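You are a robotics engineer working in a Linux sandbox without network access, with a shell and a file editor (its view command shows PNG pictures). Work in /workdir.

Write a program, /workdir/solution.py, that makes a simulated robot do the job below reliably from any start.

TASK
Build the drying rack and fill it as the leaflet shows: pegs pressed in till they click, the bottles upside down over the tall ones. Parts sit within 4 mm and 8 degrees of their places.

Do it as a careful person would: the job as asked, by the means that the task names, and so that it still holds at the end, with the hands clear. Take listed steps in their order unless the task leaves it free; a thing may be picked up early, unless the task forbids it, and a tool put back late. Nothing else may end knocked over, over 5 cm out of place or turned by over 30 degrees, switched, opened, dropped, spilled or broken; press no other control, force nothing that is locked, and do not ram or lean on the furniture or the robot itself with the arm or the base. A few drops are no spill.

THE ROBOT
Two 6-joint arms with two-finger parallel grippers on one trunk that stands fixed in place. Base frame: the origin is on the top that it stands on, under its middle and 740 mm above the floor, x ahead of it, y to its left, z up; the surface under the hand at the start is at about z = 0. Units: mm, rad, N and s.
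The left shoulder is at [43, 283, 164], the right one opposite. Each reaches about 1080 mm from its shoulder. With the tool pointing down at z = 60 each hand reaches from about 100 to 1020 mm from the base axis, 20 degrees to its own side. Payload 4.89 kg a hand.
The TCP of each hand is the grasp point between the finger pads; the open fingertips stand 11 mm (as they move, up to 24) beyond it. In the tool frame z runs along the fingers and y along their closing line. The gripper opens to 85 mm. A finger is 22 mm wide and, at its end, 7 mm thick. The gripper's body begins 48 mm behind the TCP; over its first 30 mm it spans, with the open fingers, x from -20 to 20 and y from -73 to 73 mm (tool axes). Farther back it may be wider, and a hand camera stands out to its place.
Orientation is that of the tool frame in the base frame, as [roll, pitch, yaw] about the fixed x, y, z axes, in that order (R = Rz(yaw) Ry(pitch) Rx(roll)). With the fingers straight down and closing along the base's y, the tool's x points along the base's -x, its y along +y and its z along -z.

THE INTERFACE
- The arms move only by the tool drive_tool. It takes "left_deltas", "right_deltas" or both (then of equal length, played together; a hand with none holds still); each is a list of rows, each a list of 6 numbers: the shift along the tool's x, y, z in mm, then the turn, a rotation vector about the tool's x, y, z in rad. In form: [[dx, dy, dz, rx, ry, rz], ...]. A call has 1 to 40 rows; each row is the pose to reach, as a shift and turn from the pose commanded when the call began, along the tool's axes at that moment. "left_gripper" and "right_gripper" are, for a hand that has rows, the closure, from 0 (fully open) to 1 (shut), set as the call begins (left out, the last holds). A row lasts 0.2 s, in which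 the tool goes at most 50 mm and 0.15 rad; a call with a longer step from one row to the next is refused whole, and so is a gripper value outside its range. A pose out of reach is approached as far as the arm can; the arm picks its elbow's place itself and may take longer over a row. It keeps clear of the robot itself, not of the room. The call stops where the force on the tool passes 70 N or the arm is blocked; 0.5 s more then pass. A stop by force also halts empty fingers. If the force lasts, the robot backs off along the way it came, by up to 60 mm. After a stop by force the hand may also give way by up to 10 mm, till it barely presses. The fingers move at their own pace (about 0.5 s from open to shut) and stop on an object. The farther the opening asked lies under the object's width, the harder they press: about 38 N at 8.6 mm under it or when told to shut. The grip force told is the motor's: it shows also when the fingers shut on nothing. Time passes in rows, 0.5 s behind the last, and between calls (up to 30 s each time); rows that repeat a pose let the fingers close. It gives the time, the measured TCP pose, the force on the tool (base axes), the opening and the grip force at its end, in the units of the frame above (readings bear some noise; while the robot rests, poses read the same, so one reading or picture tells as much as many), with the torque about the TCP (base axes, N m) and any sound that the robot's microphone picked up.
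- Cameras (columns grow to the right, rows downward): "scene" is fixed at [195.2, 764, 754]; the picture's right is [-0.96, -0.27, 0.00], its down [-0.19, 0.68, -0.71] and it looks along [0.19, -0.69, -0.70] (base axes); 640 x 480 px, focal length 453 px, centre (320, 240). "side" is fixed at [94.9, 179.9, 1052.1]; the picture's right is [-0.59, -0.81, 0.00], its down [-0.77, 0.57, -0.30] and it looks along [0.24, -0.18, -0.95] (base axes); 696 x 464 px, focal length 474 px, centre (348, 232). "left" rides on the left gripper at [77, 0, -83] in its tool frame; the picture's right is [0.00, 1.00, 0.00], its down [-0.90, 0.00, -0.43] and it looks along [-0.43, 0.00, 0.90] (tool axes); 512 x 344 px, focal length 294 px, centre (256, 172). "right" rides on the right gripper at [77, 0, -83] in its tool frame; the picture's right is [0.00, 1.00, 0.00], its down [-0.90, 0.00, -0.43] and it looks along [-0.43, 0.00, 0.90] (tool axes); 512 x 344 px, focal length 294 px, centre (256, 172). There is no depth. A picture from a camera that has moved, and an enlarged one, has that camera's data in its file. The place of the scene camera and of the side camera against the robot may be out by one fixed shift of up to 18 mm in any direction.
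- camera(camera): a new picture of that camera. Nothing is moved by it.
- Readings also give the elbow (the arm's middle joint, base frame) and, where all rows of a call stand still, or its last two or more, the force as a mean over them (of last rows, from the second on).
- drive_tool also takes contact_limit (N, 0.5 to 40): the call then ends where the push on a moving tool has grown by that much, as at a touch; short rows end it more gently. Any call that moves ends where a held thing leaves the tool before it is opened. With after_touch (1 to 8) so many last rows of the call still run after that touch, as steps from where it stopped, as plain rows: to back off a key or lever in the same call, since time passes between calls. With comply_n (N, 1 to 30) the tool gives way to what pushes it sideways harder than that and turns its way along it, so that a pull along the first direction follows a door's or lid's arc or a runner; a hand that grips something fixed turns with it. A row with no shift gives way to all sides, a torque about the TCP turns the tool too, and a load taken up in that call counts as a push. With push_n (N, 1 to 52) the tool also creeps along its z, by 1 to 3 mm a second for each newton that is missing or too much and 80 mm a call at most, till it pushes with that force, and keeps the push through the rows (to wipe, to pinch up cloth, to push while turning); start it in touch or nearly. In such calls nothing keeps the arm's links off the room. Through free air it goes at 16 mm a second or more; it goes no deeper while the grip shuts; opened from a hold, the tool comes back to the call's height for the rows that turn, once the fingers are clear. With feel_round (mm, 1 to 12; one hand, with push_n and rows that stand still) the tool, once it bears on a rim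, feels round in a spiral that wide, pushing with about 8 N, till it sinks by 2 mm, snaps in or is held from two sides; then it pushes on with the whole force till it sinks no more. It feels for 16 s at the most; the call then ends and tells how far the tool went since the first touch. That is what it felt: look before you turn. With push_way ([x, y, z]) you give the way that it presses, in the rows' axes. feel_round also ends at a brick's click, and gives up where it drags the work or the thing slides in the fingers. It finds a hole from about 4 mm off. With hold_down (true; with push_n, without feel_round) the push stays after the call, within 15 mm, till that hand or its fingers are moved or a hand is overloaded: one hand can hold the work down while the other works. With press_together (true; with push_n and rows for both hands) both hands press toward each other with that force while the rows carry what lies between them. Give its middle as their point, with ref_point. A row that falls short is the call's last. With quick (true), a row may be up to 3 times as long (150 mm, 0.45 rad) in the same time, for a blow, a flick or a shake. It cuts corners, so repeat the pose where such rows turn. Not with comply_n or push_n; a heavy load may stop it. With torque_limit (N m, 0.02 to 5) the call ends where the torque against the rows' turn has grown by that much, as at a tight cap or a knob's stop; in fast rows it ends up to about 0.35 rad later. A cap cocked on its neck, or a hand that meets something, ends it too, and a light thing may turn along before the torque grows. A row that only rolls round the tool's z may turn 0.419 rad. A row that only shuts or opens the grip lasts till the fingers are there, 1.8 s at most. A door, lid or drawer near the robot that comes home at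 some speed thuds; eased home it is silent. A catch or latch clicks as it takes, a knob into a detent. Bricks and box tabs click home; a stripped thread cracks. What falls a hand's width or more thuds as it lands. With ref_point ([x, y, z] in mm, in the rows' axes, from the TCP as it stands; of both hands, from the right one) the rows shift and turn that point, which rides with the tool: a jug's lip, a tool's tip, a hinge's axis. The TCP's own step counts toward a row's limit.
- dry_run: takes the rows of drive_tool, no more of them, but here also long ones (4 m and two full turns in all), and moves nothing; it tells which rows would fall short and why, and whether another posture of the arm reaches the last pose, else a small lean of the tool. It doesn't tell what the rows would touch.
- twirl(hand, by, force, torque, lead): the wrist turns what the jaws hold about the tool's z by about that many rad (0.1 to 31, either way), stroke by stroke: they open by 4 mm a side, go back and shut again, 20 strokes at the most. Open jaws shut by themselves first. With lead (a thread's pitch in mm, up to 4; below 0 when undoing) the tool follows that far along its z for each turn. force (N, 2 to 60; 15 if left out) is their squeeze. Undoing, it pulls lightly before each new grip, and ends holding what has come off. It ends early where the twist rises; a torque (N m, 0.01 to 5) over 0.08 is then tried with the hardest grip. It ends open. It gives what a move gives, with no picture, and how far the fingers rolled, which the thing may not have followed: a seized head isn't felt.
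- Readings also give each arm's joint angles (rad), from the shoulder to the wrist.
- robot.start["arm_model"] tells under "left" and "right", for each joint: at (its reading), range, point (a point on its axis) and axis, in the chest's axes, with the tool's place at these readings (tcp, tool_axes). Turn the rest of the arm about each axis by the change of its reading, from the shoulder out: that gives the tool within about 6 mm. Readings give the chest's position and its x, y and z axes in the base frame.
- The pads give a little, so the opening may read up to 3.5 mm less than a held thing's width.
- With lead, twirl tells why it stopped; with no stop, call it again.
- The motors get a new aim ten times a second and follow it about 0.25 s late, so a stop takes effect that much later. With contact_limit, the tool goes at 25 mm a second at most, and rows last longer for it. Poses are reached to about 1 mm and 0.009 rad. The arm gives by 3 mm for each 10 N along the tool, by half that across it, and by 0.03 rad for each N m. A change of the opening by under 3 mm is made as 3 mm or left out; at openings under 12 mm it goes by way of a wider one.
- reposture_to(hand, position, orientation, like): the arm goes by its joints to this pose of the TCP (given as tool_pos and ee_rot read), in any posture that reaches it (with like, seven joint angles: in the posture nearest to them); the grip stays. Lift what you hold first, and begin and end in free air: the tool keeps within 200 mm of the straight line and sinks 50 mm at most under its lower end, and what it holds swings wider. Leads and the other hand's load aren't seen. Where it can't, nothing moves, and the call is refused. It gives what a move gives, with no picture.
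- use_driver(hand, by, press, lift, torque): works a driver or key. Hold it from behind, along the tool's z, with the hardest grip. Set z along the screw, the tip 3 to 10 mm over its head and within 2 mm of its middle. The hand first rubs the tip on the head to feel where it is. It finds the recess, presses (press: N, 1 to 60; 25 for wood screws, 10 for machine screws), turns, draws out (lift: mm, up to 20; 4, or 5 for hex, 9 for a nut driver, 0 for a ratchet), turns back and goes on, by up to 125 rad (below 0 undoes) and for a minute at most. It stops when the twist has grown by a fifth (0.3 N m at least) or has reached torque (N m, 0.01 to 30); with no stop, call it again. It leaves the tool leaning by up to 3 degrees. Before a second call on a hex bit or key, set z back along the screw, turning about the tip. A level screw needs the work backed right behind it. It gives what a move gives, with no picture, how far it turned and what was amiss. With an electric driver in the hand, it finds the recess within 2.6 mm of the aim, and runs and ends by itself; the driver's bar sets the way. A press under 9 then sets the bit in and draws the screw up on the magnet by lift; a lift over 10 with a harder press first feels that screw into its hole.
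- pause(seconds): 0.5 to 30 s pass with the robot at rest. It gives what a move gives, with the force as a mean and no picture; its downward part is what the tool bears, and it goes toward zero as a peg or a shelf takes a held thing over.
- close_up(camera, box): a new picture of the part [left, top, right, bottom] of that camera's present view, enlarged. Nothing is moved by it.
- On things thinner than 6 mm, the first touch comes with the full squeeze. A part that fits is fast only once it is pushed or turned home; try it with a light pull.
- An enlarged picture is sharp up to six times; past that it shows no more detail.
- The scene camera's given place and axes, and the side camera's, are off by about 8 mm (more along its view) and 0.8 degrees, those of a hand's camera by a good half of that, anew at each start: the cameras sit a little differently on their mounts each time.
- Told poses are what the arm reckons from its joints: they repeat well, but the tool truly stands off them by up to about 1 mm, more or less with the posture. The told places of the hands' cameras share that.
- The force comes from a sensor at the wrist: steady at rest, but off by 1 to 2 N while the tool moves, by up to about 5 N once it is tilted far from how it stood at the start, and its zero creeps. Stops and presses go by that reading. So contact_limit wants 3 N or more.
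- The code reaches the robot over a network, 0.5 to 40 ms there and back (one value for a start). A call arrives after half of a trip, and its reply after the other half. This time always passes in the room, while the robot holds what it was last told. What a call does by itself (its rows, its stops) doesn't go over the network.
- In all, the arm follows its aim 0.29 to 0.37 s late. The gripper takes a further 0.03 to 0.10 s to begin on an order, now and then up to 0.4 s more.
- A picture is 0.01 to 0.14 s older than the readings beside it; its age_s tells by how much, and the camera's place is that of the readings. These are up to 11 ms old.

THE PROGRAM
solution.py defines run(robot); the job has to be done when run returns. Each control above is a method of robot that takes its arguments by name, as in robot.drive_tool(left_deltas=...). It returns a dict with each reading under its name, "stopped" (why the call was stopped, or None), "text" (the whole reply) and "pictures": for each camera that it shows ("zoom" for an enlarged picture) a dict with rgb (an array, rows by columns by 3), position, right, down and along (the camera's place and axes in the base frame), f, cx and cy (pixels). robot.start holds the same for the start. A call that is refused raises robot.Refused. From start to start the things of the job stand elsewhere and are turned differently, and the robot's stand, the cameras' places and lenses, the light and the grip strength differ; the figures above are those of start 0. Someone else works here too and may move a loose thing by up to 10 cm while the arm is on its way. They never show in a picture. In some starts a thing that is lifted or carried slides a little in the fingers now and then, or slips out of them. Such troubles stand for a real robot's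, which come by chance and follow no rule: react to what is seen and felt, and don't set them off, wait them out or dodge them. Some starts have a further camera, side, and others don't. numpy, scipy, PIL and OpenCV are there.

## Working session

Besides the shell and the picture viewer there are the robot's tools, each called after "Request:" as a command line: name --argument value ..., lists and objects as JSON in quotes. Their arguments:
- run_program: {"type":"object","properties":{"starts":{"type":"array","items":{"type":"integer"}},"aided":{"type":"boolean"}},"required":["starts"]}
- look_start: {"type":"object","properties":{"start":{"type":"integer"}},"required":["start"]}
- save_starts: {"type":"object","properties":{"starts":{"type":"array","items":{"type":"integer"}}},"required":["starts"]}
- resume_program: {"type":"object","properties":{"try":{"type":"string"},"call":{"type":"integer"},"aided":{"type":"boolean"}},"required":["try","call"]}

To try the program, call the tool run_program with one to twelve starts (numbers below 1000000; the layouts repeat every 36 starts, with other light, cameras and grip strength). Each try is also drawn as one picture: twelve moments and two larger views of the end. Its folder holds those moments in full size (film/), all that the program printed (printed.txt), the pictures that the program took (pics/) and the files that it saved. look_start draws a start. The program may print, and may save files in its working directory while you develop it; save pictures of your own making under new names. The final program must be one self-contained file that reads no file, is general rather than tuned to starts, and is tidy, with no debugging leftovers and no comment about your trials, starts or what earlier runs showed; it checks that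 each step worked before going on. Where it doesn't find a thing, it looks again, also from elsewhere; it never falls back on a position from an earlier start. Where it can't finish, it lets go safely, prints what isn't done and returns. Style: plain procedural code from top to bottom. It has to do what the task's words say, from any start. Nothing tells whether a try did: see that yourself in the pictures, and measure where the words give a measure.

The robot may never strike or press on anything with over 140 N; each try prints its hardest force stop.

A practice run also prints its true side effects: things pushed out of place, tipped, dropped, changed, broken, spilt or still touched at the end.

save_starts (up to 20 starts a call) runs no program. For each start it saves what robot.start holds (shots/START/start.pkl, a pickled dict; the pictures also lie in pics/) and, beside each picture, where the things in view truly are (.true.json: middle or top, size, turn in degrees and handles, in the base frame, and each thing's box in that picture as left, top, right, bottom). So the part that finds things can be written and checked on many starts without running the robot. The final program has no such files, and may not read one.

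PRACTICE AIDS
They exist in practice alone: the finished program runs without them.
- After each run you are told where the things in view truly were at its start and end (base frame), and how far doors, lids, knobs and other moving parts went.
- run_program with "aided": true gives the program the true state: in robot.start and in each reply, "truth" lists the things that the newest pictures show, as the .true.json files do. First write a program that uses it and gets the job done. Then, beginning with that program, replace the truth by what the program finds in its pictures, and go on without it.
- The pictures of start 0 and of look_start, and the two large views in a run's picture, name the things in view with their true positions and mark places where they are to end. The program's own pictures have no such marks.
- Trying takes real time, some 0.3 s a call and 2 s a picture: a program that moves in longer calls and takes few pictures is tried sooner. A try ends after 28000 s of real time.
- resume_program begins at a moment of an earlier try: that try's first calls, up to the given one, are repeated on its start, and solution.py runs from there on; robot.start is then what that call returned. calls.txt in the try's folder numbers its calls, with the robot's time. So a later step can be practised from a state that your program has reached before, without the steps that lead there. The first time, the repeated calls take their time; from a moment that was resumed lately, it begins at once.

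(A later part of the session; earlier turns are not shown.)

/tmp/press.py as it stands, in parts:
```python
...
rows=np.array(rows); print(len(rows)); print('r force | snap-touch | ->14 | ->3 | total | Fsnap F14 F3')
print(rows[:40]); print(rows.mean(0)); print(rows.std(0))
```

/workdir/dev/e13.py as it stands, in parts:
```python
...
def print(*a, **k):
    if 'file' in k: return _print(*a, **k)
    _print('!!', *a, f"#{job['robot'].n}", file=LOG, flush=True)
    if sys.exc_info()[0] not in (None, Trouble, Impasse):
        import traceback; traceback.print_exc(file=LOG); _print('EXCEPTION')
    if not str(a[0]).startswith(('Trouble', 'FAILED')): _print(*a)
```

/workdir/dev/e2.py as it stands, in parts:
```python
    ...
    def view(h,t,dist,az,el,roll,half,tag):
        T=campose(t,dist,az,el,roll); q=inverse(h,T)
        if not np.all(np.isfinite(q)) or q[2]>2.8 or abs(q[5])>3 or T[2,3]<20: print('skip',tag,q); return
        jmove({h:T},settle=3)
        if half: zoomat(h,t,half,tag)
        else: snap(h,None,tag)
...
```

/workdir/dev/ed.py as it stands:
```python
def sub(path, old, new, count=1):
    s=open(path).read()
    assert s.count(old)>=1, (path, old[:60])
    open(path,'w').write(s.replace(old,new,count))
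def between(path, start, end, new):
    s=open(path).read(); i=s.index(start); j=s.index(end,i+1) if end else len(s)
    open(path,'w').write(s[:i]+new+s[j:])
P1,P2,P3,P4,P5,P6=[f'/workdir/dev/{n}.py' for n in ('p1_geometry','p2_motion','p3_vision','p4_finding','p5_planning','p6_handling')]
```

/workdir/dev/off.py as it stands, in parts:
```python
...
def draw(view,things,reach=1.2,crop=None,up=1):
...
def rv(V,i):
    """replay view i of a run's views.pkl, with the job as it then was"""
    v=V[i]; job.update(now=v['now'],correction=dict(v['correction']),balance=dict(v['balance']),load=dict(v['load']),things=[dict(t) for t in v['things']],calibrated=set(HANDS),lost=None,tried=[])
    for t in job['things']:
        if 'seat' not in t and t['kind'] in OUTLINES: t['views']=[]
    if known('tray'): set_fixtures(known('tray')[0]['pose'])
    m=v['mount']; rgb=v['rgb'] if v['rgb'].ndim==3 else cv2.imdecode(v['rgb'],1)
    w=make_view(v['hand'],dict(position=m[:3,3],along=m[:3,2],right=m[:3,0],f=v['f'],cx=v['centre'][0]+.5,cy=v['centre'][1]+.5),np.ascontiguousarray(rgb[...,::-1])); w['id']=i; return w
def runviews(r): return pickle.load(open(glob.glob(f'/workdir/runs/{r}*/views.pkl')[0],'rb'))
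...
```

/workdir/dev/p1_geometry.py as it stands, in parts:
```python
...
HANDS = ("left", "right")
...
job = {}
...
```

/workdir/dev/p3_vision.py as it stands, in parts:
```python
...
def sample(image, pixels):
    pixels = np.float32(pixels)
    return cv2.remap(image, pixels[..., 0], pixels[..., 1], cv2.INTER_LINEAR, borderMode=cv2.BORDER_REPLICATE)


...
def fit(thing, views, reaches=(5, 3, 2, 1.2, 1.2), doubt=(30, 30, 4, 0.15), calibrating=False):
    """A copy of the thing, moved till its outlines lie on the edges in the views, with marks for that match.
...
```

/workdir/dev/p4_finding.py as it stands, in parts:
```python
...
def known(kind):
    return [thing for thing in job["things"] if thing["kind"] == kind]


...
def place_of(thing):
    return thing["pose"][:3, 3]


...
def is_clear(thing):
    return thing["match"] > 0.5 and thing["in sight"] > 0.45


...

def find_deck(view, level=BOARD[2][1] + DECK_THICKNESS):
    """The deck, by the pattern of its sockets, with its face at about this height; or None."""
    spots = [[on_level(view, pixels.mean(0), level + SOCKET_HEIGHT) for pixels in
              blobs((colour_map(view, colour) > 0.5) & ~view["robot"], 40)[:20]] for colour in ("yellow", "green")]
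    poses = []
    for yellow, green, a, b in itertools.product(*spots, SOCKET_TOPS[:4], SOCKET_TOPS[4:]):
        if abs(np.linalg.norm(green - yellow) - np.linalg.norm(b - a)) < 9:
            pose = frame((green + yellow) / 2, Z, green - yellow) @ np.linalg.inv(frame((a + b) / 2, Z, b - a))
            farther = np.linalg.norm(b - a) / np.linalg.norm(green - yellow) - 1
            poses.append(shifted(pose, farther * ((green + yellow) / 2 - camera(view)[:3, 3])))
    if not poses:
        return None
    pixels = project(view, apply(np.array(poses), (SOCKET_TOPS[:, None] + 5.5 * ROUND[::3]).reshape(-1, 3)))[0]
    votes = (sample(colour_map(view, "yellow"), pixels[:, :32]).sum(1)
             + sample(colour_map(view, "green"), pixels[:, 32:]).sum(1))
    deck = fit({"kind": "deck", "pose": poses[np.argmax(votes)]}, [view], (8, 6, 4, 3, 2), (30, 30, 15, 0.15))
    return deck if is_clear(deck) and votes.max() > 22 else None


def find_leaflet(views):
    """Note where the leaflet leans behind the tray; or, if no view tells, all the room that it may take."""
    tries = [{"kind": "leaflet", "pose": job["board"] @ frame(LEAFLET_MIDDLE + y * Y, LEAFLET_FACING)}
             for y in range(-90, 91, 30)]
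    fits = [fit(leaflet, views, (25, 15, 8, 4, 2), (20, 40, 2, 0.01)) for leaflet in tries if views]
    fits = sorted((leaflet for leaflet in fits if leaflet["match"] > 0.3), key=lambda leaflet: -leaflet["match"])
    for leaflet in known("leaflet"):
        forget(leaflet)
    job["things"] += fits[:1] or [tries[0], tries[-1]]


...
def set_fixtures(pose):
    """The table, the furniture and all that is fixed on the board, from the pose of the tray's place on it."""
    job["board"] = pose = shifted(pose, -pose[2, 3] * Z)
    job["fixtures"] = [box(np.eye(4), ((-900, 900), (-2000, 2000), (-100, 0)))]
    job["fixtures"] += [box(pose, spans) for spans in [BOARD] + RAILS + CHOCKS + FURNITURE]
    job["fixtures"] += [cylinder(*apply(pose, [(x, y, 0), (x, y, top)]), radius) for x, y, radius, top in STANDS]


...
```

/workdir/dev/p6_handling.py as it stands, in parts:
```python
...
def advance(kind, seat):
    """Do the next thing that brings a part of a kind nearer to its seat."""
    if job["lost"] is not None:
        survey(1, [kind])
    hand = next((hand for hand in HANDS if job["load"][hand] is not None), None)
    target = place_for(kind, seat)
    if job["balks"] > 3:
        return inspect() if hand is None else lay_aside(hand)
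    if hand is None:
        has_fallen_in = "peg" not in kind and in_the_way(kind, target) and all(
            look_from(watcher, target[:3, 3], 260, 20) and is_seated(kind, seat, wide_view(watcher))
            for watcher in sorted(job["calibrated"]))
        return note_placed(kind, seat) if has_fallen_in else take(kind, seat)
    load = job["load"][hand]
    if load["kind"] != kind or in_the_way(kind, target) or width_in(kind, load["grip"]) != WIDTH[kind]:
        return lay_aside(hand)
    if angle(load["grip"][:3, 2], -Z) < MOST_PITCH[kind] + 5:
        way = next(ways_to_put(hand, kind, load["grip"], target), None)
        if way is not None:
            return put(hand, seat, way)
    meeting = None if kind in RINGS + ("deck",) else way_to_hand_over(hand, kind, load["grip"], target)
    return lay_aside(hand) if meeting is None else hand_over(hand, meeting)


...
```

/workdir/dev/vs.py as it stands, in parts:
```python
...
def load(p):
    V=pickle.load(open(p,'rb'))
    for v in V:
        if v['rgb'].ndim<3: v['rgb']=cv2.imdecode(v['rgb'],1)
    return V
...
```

View /workdir/m.png

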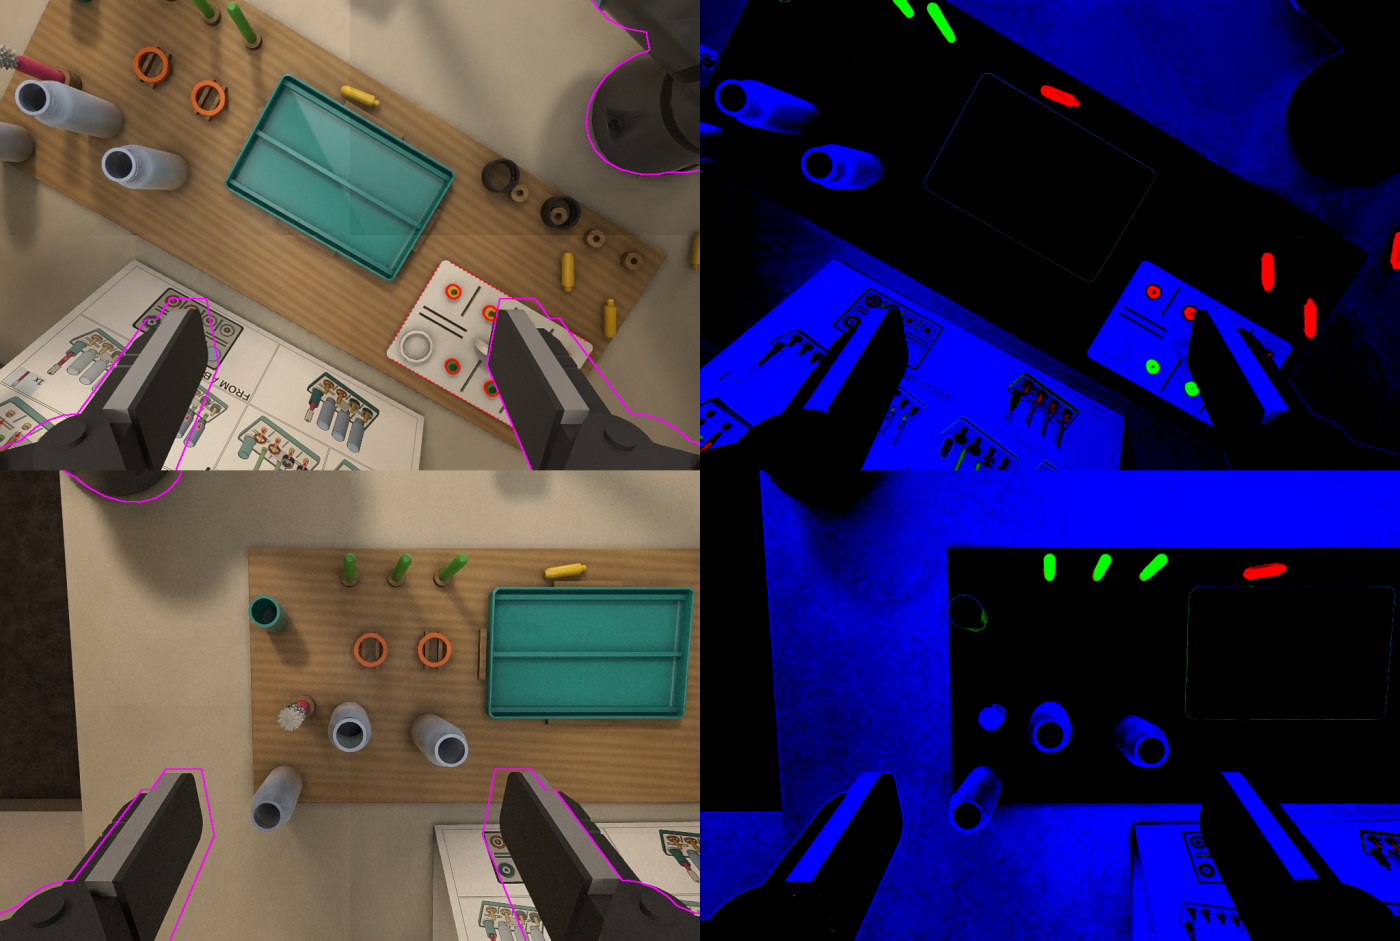

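```bash
cd /workdir && ls runs/038_start23/pics | head -12; cat dev/p3_vision.py
```

```text
000_left.json
000_left.png
000_right.json
000_right.png
000_scene.json
000_scene.png
000_side.json
000_side.png
002_zoom.json
002_zoom.png
003_zoom.json
003_zoom.png


# ---------------------------------------------------------------- pictures

def close_up(hand, corner, size):
    """An enlarged part of a hand camera's picture."""
    area = [float(v) for v in np.r_[corner, np.add(corner, size)]]
    return job["robot"].close_up(camera=hand, box=area)["pictures"]["zoom"]


def make_view(hand, shot, rgb):
    """A picture with its camera, and with the pixels marked that show the robot itself."""
    view = {"hand": hand, "rgb": rgb, "mount": frame(shot["position"], shot["along"], shot["right"]),
            "f": shot["f"], "centre": np.array([shot["cx"], shot["cy"]]) - 0.5, "maps": {},
            "smooth": cv2.GaussianBlur(rgb.astype(np.float32), (0, 0), 0.8)}
    eye, shapes = camera(view)[:3, 3], []
    for arm in HANDS:
        middles, radii, limb, limbs = arm_balls(arm, posture(arm), gap(arm))
        base = np.linspace(*limbs[0, 0], 5)
        for middle, radius in zip(np.r_[middles[0, limb < 9], base], np.r_[radii[limb < 9], [LIMB_RADII[0] + 12] * 5]):
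            distance = np.linalg.norm(middle - eye)
            if distance > radius + 6:
                spread = (radius + 1) / np.sqrt(distance ** 2 - (radius + 1) ** 2)
                shapes.append(apply(frame(eye, middle - eye), (distance - radius) * (spread * ROUND + Z)))
        shapes += [corners(box(tool(arm), np.add(spans, (-1.2, 1.2)))) for spans in finger_boxes(gap(arm))]
    view["depth"] = paint(view, shapes + [corners(solid) for solid in MAST_FOOT])
    view["robot"] = view["depth"] > 0
    return view


def wide_view(hand):
    """All that a hand camera sees, at twice its resolution."""
    half = PICTURE / 2
    tiles = [[close_up(hand, half * (column, row), half) for column in (0, 1)] for row in (0, 1)]
    return make_view(hand, tiles[0][0], np.vstack([np.hstack([tile["rgb"] for tile in row]) for row in tiles]))


def near_view(hand, points, border=12.0):
    """A close picture of the place of some points."""
    lens = {"hand": hand, "mount": tool(hand) @ CAMERA, "f": job["focal"][hand], "centre": PICTURE / 2}
    pixels, scale = project(lens, points)
    low = np.clip(pixels.min(0) - border / scale.min(), 0, PICTURE)
    high = np.clip(pixels.max(0) + border / scale.min(), 0, PICTURE)
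    size = PICTURE * np.clip(((high - low) / PICTURE).max(), 0.25, 1)
    shot = close_up(hand, np.clip((low + high - size) / 2, 0, PICTURE - size), size)
    return make_view(hand, shot, shot["rgb"])


def camera(view):
    return view["mount"] @ job["correction"][view["hand"]]


def project(view, points):
    """Where points appear in a view, and how many mm a pixel spans there."""
    local = apply(np.linalg.inv(camera(view)), points)
    scale = np.maximum(local[..., 2], 3.0) / view["f"]
    return view["centre"] + local[..., :2] / scale[..., None], scale


def on_level(view, pixels, height):
    """The points at this height that appear at these pixels."""
    pose = camera(view)
    rays = ((np.asarray(pixels) - view["centre"]) / view["f"]) @ pose[:3, :2].T + pose[:3, 2]
    return pose[:3, 3] + rays * (height - pose[2, 3]) / np.minimum(rays[..., 2:], -0.02)


def corners(solid):
    """Points round a solid."""
    outer = np.r_[ROUND - Z, ROUND + Z] if solid[15] else np.array(list(itertools.product((-1, 1), repeat=3)))
    return solid[:3] + (outer * solid[12:15]) @ solid[3:12].reshape(3, 3)


def paint(view, shapes):
    """For each pixel, how far ahead the nearest of some convex shapes begins that covers it; 0 where none does."""
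    depth, inward = np.zeros(view["rgb"].shape[:2], np.uint16), np.linalg.inv(camera(view))
    for local in sorted((apply(inward, points) for points in shapes), key=lambda local: -local[:, 2].min()):
        if unit(local.mean(0))[2] > 0.1:
            pixels = np.clip(view["centre"] + view["f"] * local[:, :2] / np.maximum(local[:, 2:], 1), -2e4, 2e4)
            cv2.fillConvexPoly(depth, cv2.convexHull(np.int32(pixels * 8)), max(local[:, 2].min(), 1), cv2.LINE_8, 3)
    return depth


def sample(image, pixels):
    pixels = np.float32(pixels)
    return cv2.remap(image, pixels[..., 0], pixels[..., 1], cv2.INTER_LINEAR, borderMode=cv2.BORDER_REPLICATE)


def colour_map(view, colour):
    """From 0 to 1, how surely each pixel has a colour. In shade or in glare, the pale blue is never sure."""
    if colour not in view["maps"]:
        red, green, blue = cv2.split(view["smooth"] * np.float32(job["balance"][view["hand"]]))
        total = red + green + blue + 12
        levels = red[::4, ::4]
        light = red / (np.median(levels[levels >= 0.4 * np.percentile(levels, 85)]) + 0.1)
        redness, yellowness = (red - green) / total, (red + green - 2 * blue) / total
        bounds = [a * redness + b * yellowness + c * light + d for a, b, c, d in COLOURS[colour]]
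        least, most = 0, 1
        if colour == "blue":
            least, most = 0.5 * colour_map(view, "shaded blue"), 1 - np.float32(view["smooth"][..., 0] > GLARE) / 2
        view["maps"][colour] = np.clip(np.min(bounds, 0) + 0.5, least, most)
    return view["maps"][colour]


# ---------------------------------------------------------------- outlines

def round_outline(outline, eye, spacing):
    """Points on the visible outline of a turned part, and the outward normals of its surface there."""
    profile = np.array(outline, float)
    bore = profile[:, 1].min() if np.array_equal(profile[0], profile[-1]) else 0.0
    outer = profile[:2] if bore else profile
    if not bore:
        profile = np.r_[[(profile[0, 0], 0)], profile, [(profile[-1, 0], 0)]]
    slopes = np.diff(profile, axis=0)
    normals = unit(slopes[:, ::-1] * (-1, 1))
    away, bearing = np.hypot(*eye[:2]), np.arctan2(eye[1], eye[0])
    found = []
    for i, (start, slope, normal) in enumerate(zip(profile, slopes, normals)):
        level = normal @ start - normal[0] * eye[2]
        if abs(level) < abs(normal[1]) * away and start[1] > bore:
            count = int(np.linalg.norm(slope) / spacing)
            for place in start + slope * ((np.arange(count) + 0.5) / max(count, 1))[:, None]:
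                found += [np.r_[place, normal, side * np.arccos(level / normal[1] / away)] for side in (1, -1)]
        if start[1] > 0 and slopes[i - 1, 1] * slope[0] > slopes[i - 1, 0] * slope[1]:
            turns = np.linspace(-np.pi, np.pi, int(2 * np.pi * start[1] / spacing) + 6, endpoint=False)
            sight = np.column_stack([np.full(len(turns), eye[2]), away * np.cos(turns)]) - start
            before, after = sight @ normals[i - 1], sight @ normal
            mixed = np.abs(after)[:, None] * normals[i - 1] + np.abs(before)[:, None] * normal
            found += [np.r_[start, unit(m), t] for m, t in zip(mixed[before * after < 0], turns[before * after < 0])]
    height, radius, up, out, around = np.array(found).reshape(-1, 5).T
    outward = np.column_stack([np.cos(around + bearing), np.sin(around + bearing), 0 * around])
    points, normals = outward * radius[:, None] + np.outer(height, Z), outward * out[:, None] + np.outer(up, Z)
    reach = np.linspace(-1, 1, 61)[:, None] * np.hypot(outer[-1, 0], 2 * outer[:, 1].max())
    rays = (points + 0.6 * normals)[:, None] + reach * unit(eye - points)[:, None]
    across = np.hypot(rays[..., 0], rays[..., 1])
    clear = ~((across >= bore) & (across < np.interp(rays[..., 2], *outer.T, left=0, right=0))).any(1)
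    return points[clear], normals[clear]


def flat_outline(half, low, high, eye, spacing):
    """Points on the outline of a flat block, short of its corners, and the outward normals there."""
    points, normals = [], []
    for (across, along), side in itertools.product(((0, 1), (1, 0)), (1, -1)):
        outward, lengthwise = side * np.eye(3)[across], np.eye(3)[along]
        middle = outward * half[across] + Z * (low if eye @ outward > half[across] else high)
        normal = unit(np.cross(lengthwise, eye - middle))
        for place in np.arange(12 - half[along], half[along] - 12, spacing):
            points.append(middle + place * lengthwise)
            normals.append(normal * np.sign(normal @ outward))
    return np.array(points), np.array(normals)


def circle_outline(middle, radius, eye, is_fine):
    """Points on a level circle, such as the edge of a hole, and the normals there, which point inward."""
    ring = np.r_[ROUND, apply(turn(np.pi / 24 * Z), ROUND)] if is_fine else ROUND
    points = middle + radius * ring
    normals = unit(np.cross(np.cross(Z, ring), eye - points))
    return points, -normals * np.sign((normals * ring).sum(1))[:, None]


def outlines(thing, eye):
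    """The outlines of a thing as seen from a point of its own frame: points, normals and colour of each."""
    kind = thing["kind"]
    if kind in BLOCKS:
        found = [flat_outline(*BLOCKS[kind], eye, 6.0) + (COLOUR[kind],)]
        for colour, sockets in (("yellow", YELLOW_SOCKETS), ("green", GREEN_SOCKETS)) if kind == "deck" else ():
            for place in np.column_stack([sockets, np.zeros(len(sockets))]):
                points, normals = round_outline(SOCKET, eye - place, 2.5)
                found.append((points + place, normals, colour))
        for x, y, _, top in STANDS[:-1] if kind == "board" else ():
            found.append(circle_outline((x - np.mean(BOARD[0]), y, top), STAND_BORE, eye, True) + (None,))
        return found
    foot = Z * LENGTH[kind] / 2
    points, normals = round_outline(OUTLINES[kind], eye + foot, 1.2 + LENGTH[kind] / 60)
    plain = points[:, 2] < (BRISTLES if kind == "brush" else np.inf)
    found = [(points[plain] - foot, normals[plain], COLOUR[kind]), (points[~plain] - foot, normals[~plain], None)]
    for end, radius in MOUTHS.get(kind, ()):
        if eye[2] * end > LENGTH[kind] / 2 + 0.4 * np.hypot(*eye[:2]):
            found.append(circle_outline(end * foot, radius, eye, kind in RINGS) + (None,))
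    return found


def find_edges(thing, view, solids, reach):
    """Look across the outlines of a thing for edges, up to reach mm to either side.

    Gives the outline points that are in sight, their normals, how far outside of each the edge lies, how clear
    the edge is, and how well the colours fit on its two sides; and the share of the points that is in sight.
    """
    pose, eye = thing["pose"], camera(view)[:3, 3]
    parts = outlines(thing, apply(np.linalg.inv(pose), [eye])[0])
    points = apply(pose, np.concatenate([part[0] for part in parts]))
    normals = np.concatenate([part[1] for part in parts]) @ pose[:3, :3].T
    pixels, scale = project(view, points)
    seen = ((pixels > 4) & (pixels < np.array(view["rgb"].shape[1::-1]) - 5)).all(1)
    cover = view["depth"][tuple(np.int32(pixels[seen]).T[::-1])]
    seen[seen] = (cover == 0) | (cover > scale[seen] * view["f"])
    if seen.any():
        rays = points[seen, None] + unit(eye - points[seen])[:, None] * np.geomspace(2, 170, 36)[:, None]
        seen[seen] = distances(rays, solids).min(1) > -1.0
    if seen.sum() < 6:
        return np.zeros((0, 3)), np.zeros((0, 3)), np.zeros(0), np.zeros(0), np.zeros(0), 0.0
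    across = project(view, points + normals)[0] - pixels
    step = np.maximum(reach / 8, 0.6 * scale)
    offsets = np.arange(-12, 13)
    lines = pixels[:, None] + (step[:, None] * offsets)[..., None] * across[:, None]
    rgb = sample(view["smooth"], lines)
    change = np.linalg.norm(rgb[:, 2:] - rgb[:, :-2], axis=-1) / (rgb[:, 1:-1].mean(-1) + 25)
    inside, contrast, core = np.full((len(points), 19), 0.6), np.ones((len(points), 19)), np.zeros(len(points))
    ends = np.cumsum([len(part[0]) for part in parts])
    for (part, _, colour), end in zip(parts, ends):
        if colour and len(part):
            some = slice(end - len(part), end)
            member = sample(colour_map(view, colour), lines[some])
            inside[some] = np.maximum(member[:, :-6], member[:, 1:-5])
            contrast[some] = 1 - 0.8 * np.minimum(member[:, 6:], member[:, 5:-1])
            core[some] = sample(colour_map(view, colour), (pixels - 2.2 * across)[None, some])[0]
    peak = (change[:, 2:-2] >= change[:, 1:-3]) & (change[:, 2:-2] >= change[:, 3:-1])
    clear = change[:, 2:-2] / (change[:, 2:-2] + 0.12) * peak
    near = np.exp(-0.5 * (step[:, None] * offsets[3:-3] / np.maximum(reach, 2 * scale)[:, None]) ** 2)
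    best, rows = np.argmax(clear * (inside * contrast + 0.2) * near, 1), np.arange(len(points))
    before, top, after = [change[rows, best + k] for k in (1, 2, 3)]
    outside = (best - 9 + np.clip((after - before) / (4 * top - 2 * before - 2 * after + 1e-6), -0.5, 0.5)) * step
    fits = np.maximum(inside[rows, best], 0.6 * core) * contrast[rows, best]
    return points[seen], normals[seen], outside[seen], clear[rows, best][seen], fits[seen], seen.mean()


def fit(thing, views, reaches=(5, 3, 2, 1.2, 1.2), doubt=(30, 30, 4, 0.15), calibrating=False):
    """A copy of the thing, moved till its outlines lie on the edges in the views, with marks for that match.

    doubt tells how far it may be from its given pose: along x, y and z, and in tilt. When calibrating, the
    camera of the views is corrected along with it. The marks are "match" and "in sight", from 0 to 1.
    """
    start, thing, hand = thing["pose"], dict(thing), views[0]["hand"]
    others = [other for other in job["things"]
              if other["kind"] != thing["kind"]
              or len(SEATS.get(other["kind"], ())) > 1 and np.linalg.norm(place_of(other) - start[:3, 3]) > 9]
    others += [held(arm) for arm, load in job["load"].items() if load and load["kind"] != thing["kind"]]
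    solids = job["fixtures"] + [solid for other in others for solid in part_solids(other)]
    solids = [solid for solid in solids if solid[2] + solid[14] > 12 and thing["kind"] != "leaflet"]
    mounting = np.array([8, 8, 8, 0.03, 0.03, 0.03]) * (calibrating or 1e-6)
    trust = 1 / np.r_[doubt[:3], doubt[3], doubt[3], 1.0, mounting]
    for reach in reaches:
        pose = thing["pose"]
        moved = np.r_[pose[:3, 3] - start[:3, 3], Rotation.from_matrix(pose[:3, :3] @ start[:3, :3].T).as_rotvec(),
                      np.hstack(steps(np.eye(4), job["correction"][hand])) * calibrating]
        rows, gaps, marks = [np.diag(trust)], [-trust * moved], []
        for view in views:
            points, normals, outside, clear, fits, share = find_edges(thing, view, solids, reach)
            lens, blur = camera(view), 0.45 + 0.5 * project(view, pose[None, :3, 3])[1][0]
            weight = clear * (fits + 0.2) / (1 + (outside / (0.3 * reach + 0.5 * blur)) ** 2)
            weight = np.sqrt(weight / (len(points) + 30)) * 5 / blur
            slopes = [normals, np.cross(points - pose[:3, 3], normals),
                      -normals @ lens[:3, :3], -np.cross(points - lens[:3, 3], normals) @ lens[:3, :3]]
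            rows.append(np.hstack(slopes) * weight[:, None])
            gaps.append(outside * weight)
            hits = np.minimum(clear / 0.4, 1) * (0.3 + 0.7 * np.minimum(fits / 0.6, 1))
            marks.append((hits @ np.exp(-0.5 * (outside / blur) ** 2) / (len(points) + 2), share))
        change = np.linalg.lstsq(np.vstack(rows), np.hstack(gaps), rcond=None)[0]
        thing["pose"] = turn(change[3:6], pose[:3, 3] + change[:3]) @ shifted(pose, -pose[:3, 3])
        if calibrating:
            job["correction"][hand] = job["correction"][hand] @ turn(change[9:], change[6:9])
    matches, shares = np.array(marks).T
    thing["match"], thing["in sight"] = matches @ shares / (shares.sum() + 1e-6), shares.max()
    return thing
```

```bash
cd /workdir && ls runs/038_start23/pics | grep png | head -16 | tr '\n' ' '; cat > /tmp/t1.py <<'EOF'
exec(open('/workdir/dev/off.py').read())
V=runviews('038_start23')
P=sorted(glob.glob('runs/038_start23/pics/*zoom.png'))
ims=[]
for i in (0,1):
    t=[cv2.imread(p) for p in P[4*i:4*i+4]]
    V[i]['rgb']=np.vstack([np.hstack(t[:2]),np.hstack(t[2:])])
    v=rv(V,i); job['balance']=dict(V[2]['balance']); job['things']=[dict(t) for t in V[2]['things'] if t['kind']!='deck']; set_fixtures(known('tray')[0]['pose'])
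    d=find_deck(v); print(i, d and (place_of(d), d['pose'][:3,0], d['pose'][:3,2], d['match'], d['in sight']))
    if d: ims.append(draw(v,[d],crop=60,up=2))
cv2.imwrite('m.png',ims[0][...,::-1])
EOF
python3 /tmp/t1.py
```

```text
000_left.png 000_right.png 000_scene.png 000_side.png 002_zoom.png 003_zoom.png 004_zoom.png 005_zoom.png 008_zoom.png 009_zoom.png 010_zoom.png 011_zoom.png 013_zoom.png 014_zoom.png 015_zoom.png 016_zoom.png 0 (array([410.53, 343.57,  13.08]), array([ 1.  , -0.01, -0.03]), array([0.03, 0.03, 1.  ]), np.float64(0.5675478606098903), np.float64(0.7907692307692308))
1 None
```

View /workdir/m.png

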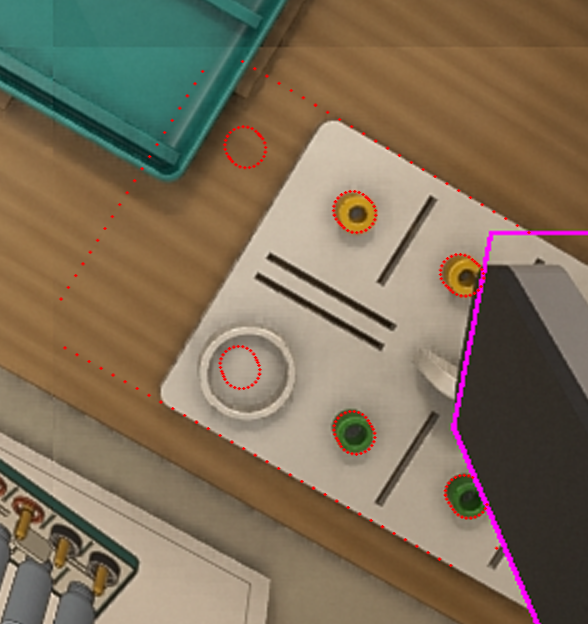

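```bash
cd /workdir && python3 - <<'EOF'
import sys; sys.path.insert(0,'dev')
from ed import *
sub(P4,'''    deck = fit({"kind": "deck", "pose": poses[np.argmax(votes)]}, [view], (8, 6, 4, 3, 2), (30, 30, 15, 0.15))
    return deck if is_clear(deck) and votes.max() > 22 else None
''','''    hidden = sample(np.pad(np.float32(view["robot"]), 1, constant_values=1), pixels + 1).sum(1)
    best = np.argmax(votes + 0.3 * hidden)
    deck = fit({"kind": "deck", "pose": poses[best]}, [view], (8, 6, 4, 3, 2), (30, 30, 15, 0.15))
    return deck if is_clear(deck) and votes[best] > 22 else None
''')
sub(P6,'''            for watcher in sorted(job["calibrated"]))''','''            for watcher in sorted(job["calibrated"] or HANDS))''')
EOF
cat > /tmp/t2.py <<'EOF'
exec(open('/workdir/dev/off.py').read())
src=open('/tmp/dev_bak10/p4_finding.py').read(); a=src.index('def find_deck'); exec(src[a:src.index('def find_leaflet')].replace('find_deck','find_deck0'))
from multiprocessing import Pool
def one(r):
    out=[]
    try: V=pickle.load(open(r,'rb'))[:7]
    except Exception: return out
    if len(V)<7 or V[0]['things']: return out
    ref=[t for t in V[6]['things'] if t['kind']=='deck']
    if not ref or 'seat' in ref[0]: return out
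    for i in range(6):
        v=rv(V,i); job['balance']=dict(V[2]['balance']); job['things']=[dict(t) for t in V[2]['things'] if t['kind'] in('tray','leaflet')]; set_fixtures(known('tray')[0]['pose'])
        res=[]
        for f in (find_deck0,find_deck):
            d=f(v); res.append(d and (round(float(np.linalg.norm((place_of(d)-place_of(ref[0]))[:2]))), round(float(d['match']),2), round(float(d['in sight']),2)))
        out.append((r.split('/')[1],i,*res))
    return out
with Pool(3) as p: R=sum(p.map(one,sorted(glob.glob('runs/0[23]*/views.pkl'))),[])
print(len(R), sum(r[2] is not None for r in R), sum(r[3] is not None for r in R))
for r in R:
    if r[2]!=r[3] or r[3] and (r[3][0]>25 or r[3][1]<0.7) or r[1]>1 and r[3] is None: print(r)
EOF
time python3 /tmp/t2.py
```

```text
360 331 326
('020_start3', 1, (10, 0.96, 0.62), (10, 0.95, 0.62))
('024_start9', 0, (8, 0.93, 0.92), (8, 0.94, 0.92))
('032_start18', 4, (28, 0.83, 0.91), (28, 0.83, 0.91))
('033_start11', 1, (5, 0.94, 0.54), None)
('034_start31', 1, (7, 0.91, 0.51), None)
('034_start35', 1, (10, 0.94, 0.56), None)
('036_start39', 1, (3, 0.88, 0.58), None)
('038_start24', 1, (8, 0.93, 0.56), None)
('038_start25', 0, (4, 0.84, 0.96), (4, 0.83, 0.96))
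real	0m34.893s
user	0m59.955s
sys	0m2.981s
```

```bash
cd /workdir && sed -i "s/03\[67\]_/038_/; s/print(rows\[:40\]); //" /tmp/press.py && python3 /tmp/press.py; grep -c "feel_round" runs/038*/log.txt; grep -c "^press_on_top" runs/03[678]*/log.txt | tr '\n' ' '; grep -B7 -A3 '!! Trouble' runs/038_start21/log.txt | cut -c1-200 | head -60
```

```text
36
r force | snap-touch | ->14 | ->3 | total | Fsnap F14 F3
[509.94  23.03  -0.24   0.27   0.14  -0.06  -0.16   0.01  -0.25   0.22  -1.22   0.25  -0.82   0.51   0.11   0.13]
[55.27  6.63  0.67  0.56  0.17  0.17  0.52  0.3   0.89  0.67  1.88  0.86  1.46  1.36  0.97  0.84]
runs/038_start21/log.txt:1
runs/038_start22/log.txt:0
runs/038_start23/log.txt:0
runs/038_start24/log.txt:1
runs/038_start25/log.txt:1
runs/038_start28/log.txt:1
runs/036_start36/log.txt:0 runs/036_start37/log.txt:0 runs/036_start39/log.txt:0 runs/036_start40/log.txt:0 runs/036_start41/log.txt:0 runs/036_start42/log.txt:1 runs/037_start43/log.txt:2 runs/037_start44/log.txt:1 runs/037_start45/log.txt:0 runs/037_start48/log.txt:0 runs/037_start49/log.txt:0 runs/037_start54/log.txt:0 runs/038_start21/log.txt:0 runs/038_start22/log.txt:0 runs/038_start23/log.txt:0 runs/038_start24/log.txt:0 runs/038_start25/log.txt:0 runs/038_start28/log.txt:0    #357 right {'push_n': 3} pos [275.6  61.7  74.4] F [0.6 1.3 3.3] gap 12.5 grip 35.9 | 
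   let go at [275.54  61.86  46.25] tilt 0.3 lean 0 F [0.6, 1.3, 3.3]
checkpoint 4 call 360 time 465.5
take ['yellow peg', (-42, 27)] #360 t466
  plan yellow peg [165.26 294.57   6.5 ] z[-0.65  0.76 -0.  ] m0.89: right hand over lean 0 pitch 90 grip [-6.    0.   19.19] open 21.0
  scan v59 right {'yellow peg': 3, 'holder': 1, 'collar': 2, 'seal': 2, 'bottle': 3, 'brush': 1}
  plan yellow peg [165.34 294.42   6.49] z[-0.65  0.76 -0.  ] m0.77: right hand over lean 0 pitch 90 grip [-6.    0.   19.19] open 21.0
!! Trouble: there is no free way for the right arm. #367
take ['yellow peg', (-42, 27)] #367 t479
  plan yellow peg [165.35 294.42   6.49] z[-0.65  0.76 -0.  ] m0.77: right hand over lean 12 pitch 102 grip [-5.87  0.   22.44] open 21.0
  scan v60 right {'yellow peg': 3, 'holder': 1, 'collar': 2, 'seal': 2, 'bottle': 3, 'brush': 1}
  plan yellow peg [162.96 292.89   3.13] z[-0.69  0.72 -0.07] m0.84: right hand over lean 8 pitch 102 grip [-5.87  0.   24.44] open 21.0
!! Trouble: there is no free way for the right arm. #372
take ['yellow peg', (-42, 27)] #372 t487
  plan yellow peg [162.96 292.89   3.13] z[-0.69  0.72 -0.07] m0.84: right hand over lean 8 pitch 102 grip [ 5.87  0.   24.44] open 21.0
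  scan v61 right {'yellow peg': 3, 'holder': 1, 'collar': 2, 'seal': 2, 'bottle': 3, 'brush': 1}
--
   fit take seal v[107, 109] [ 314.39 -199.85   16.36] d[ 0.06 -0.05 -0.05] 0.3deg m0.91 s1.00 
   fit take seal v[110] [ 313.99 -199.95   17.07] d[-0.4 -0.1  0.7] 0.2deg m0.97 s1.00 
   fit take seal v[107, 109, 110] [ 314.34 -199.86   16.43] d[-0.05 -0.01  0.07] 0.1deg m0.92 s1.00 
   close right True err [ 0.36 -0.4  -1.22] gap 26.1 grip 1.7 F [-1.3, 0.1, 3.6]
put ['right', (-42, -27)] #659 t966
   fit refit_deck deck v[111] [318.26 -20.1   23.45] d[-0.28 -0.02 -0.01] 0.0deg m0.76 s0.47 
   #666 right {'contact_limit': 5.0} pos [276.4 -47.5  52. ] F [-0.1  0.6  1.3] gap 25.4 grip 0.1 | stopped in row 13 (right hand): touch
!! Trouble: the seal has slipped out of the right hand. #666
survey [] #667 t981
  scan v112 right {'seal': 2, 'bottle': 3, 'brush': 1}
   fit refit_deck deck v[113] [319.17 -19.77  23.46] d[0.9  0.33 0.01] 0.0deg m0.85 s0.55 
```

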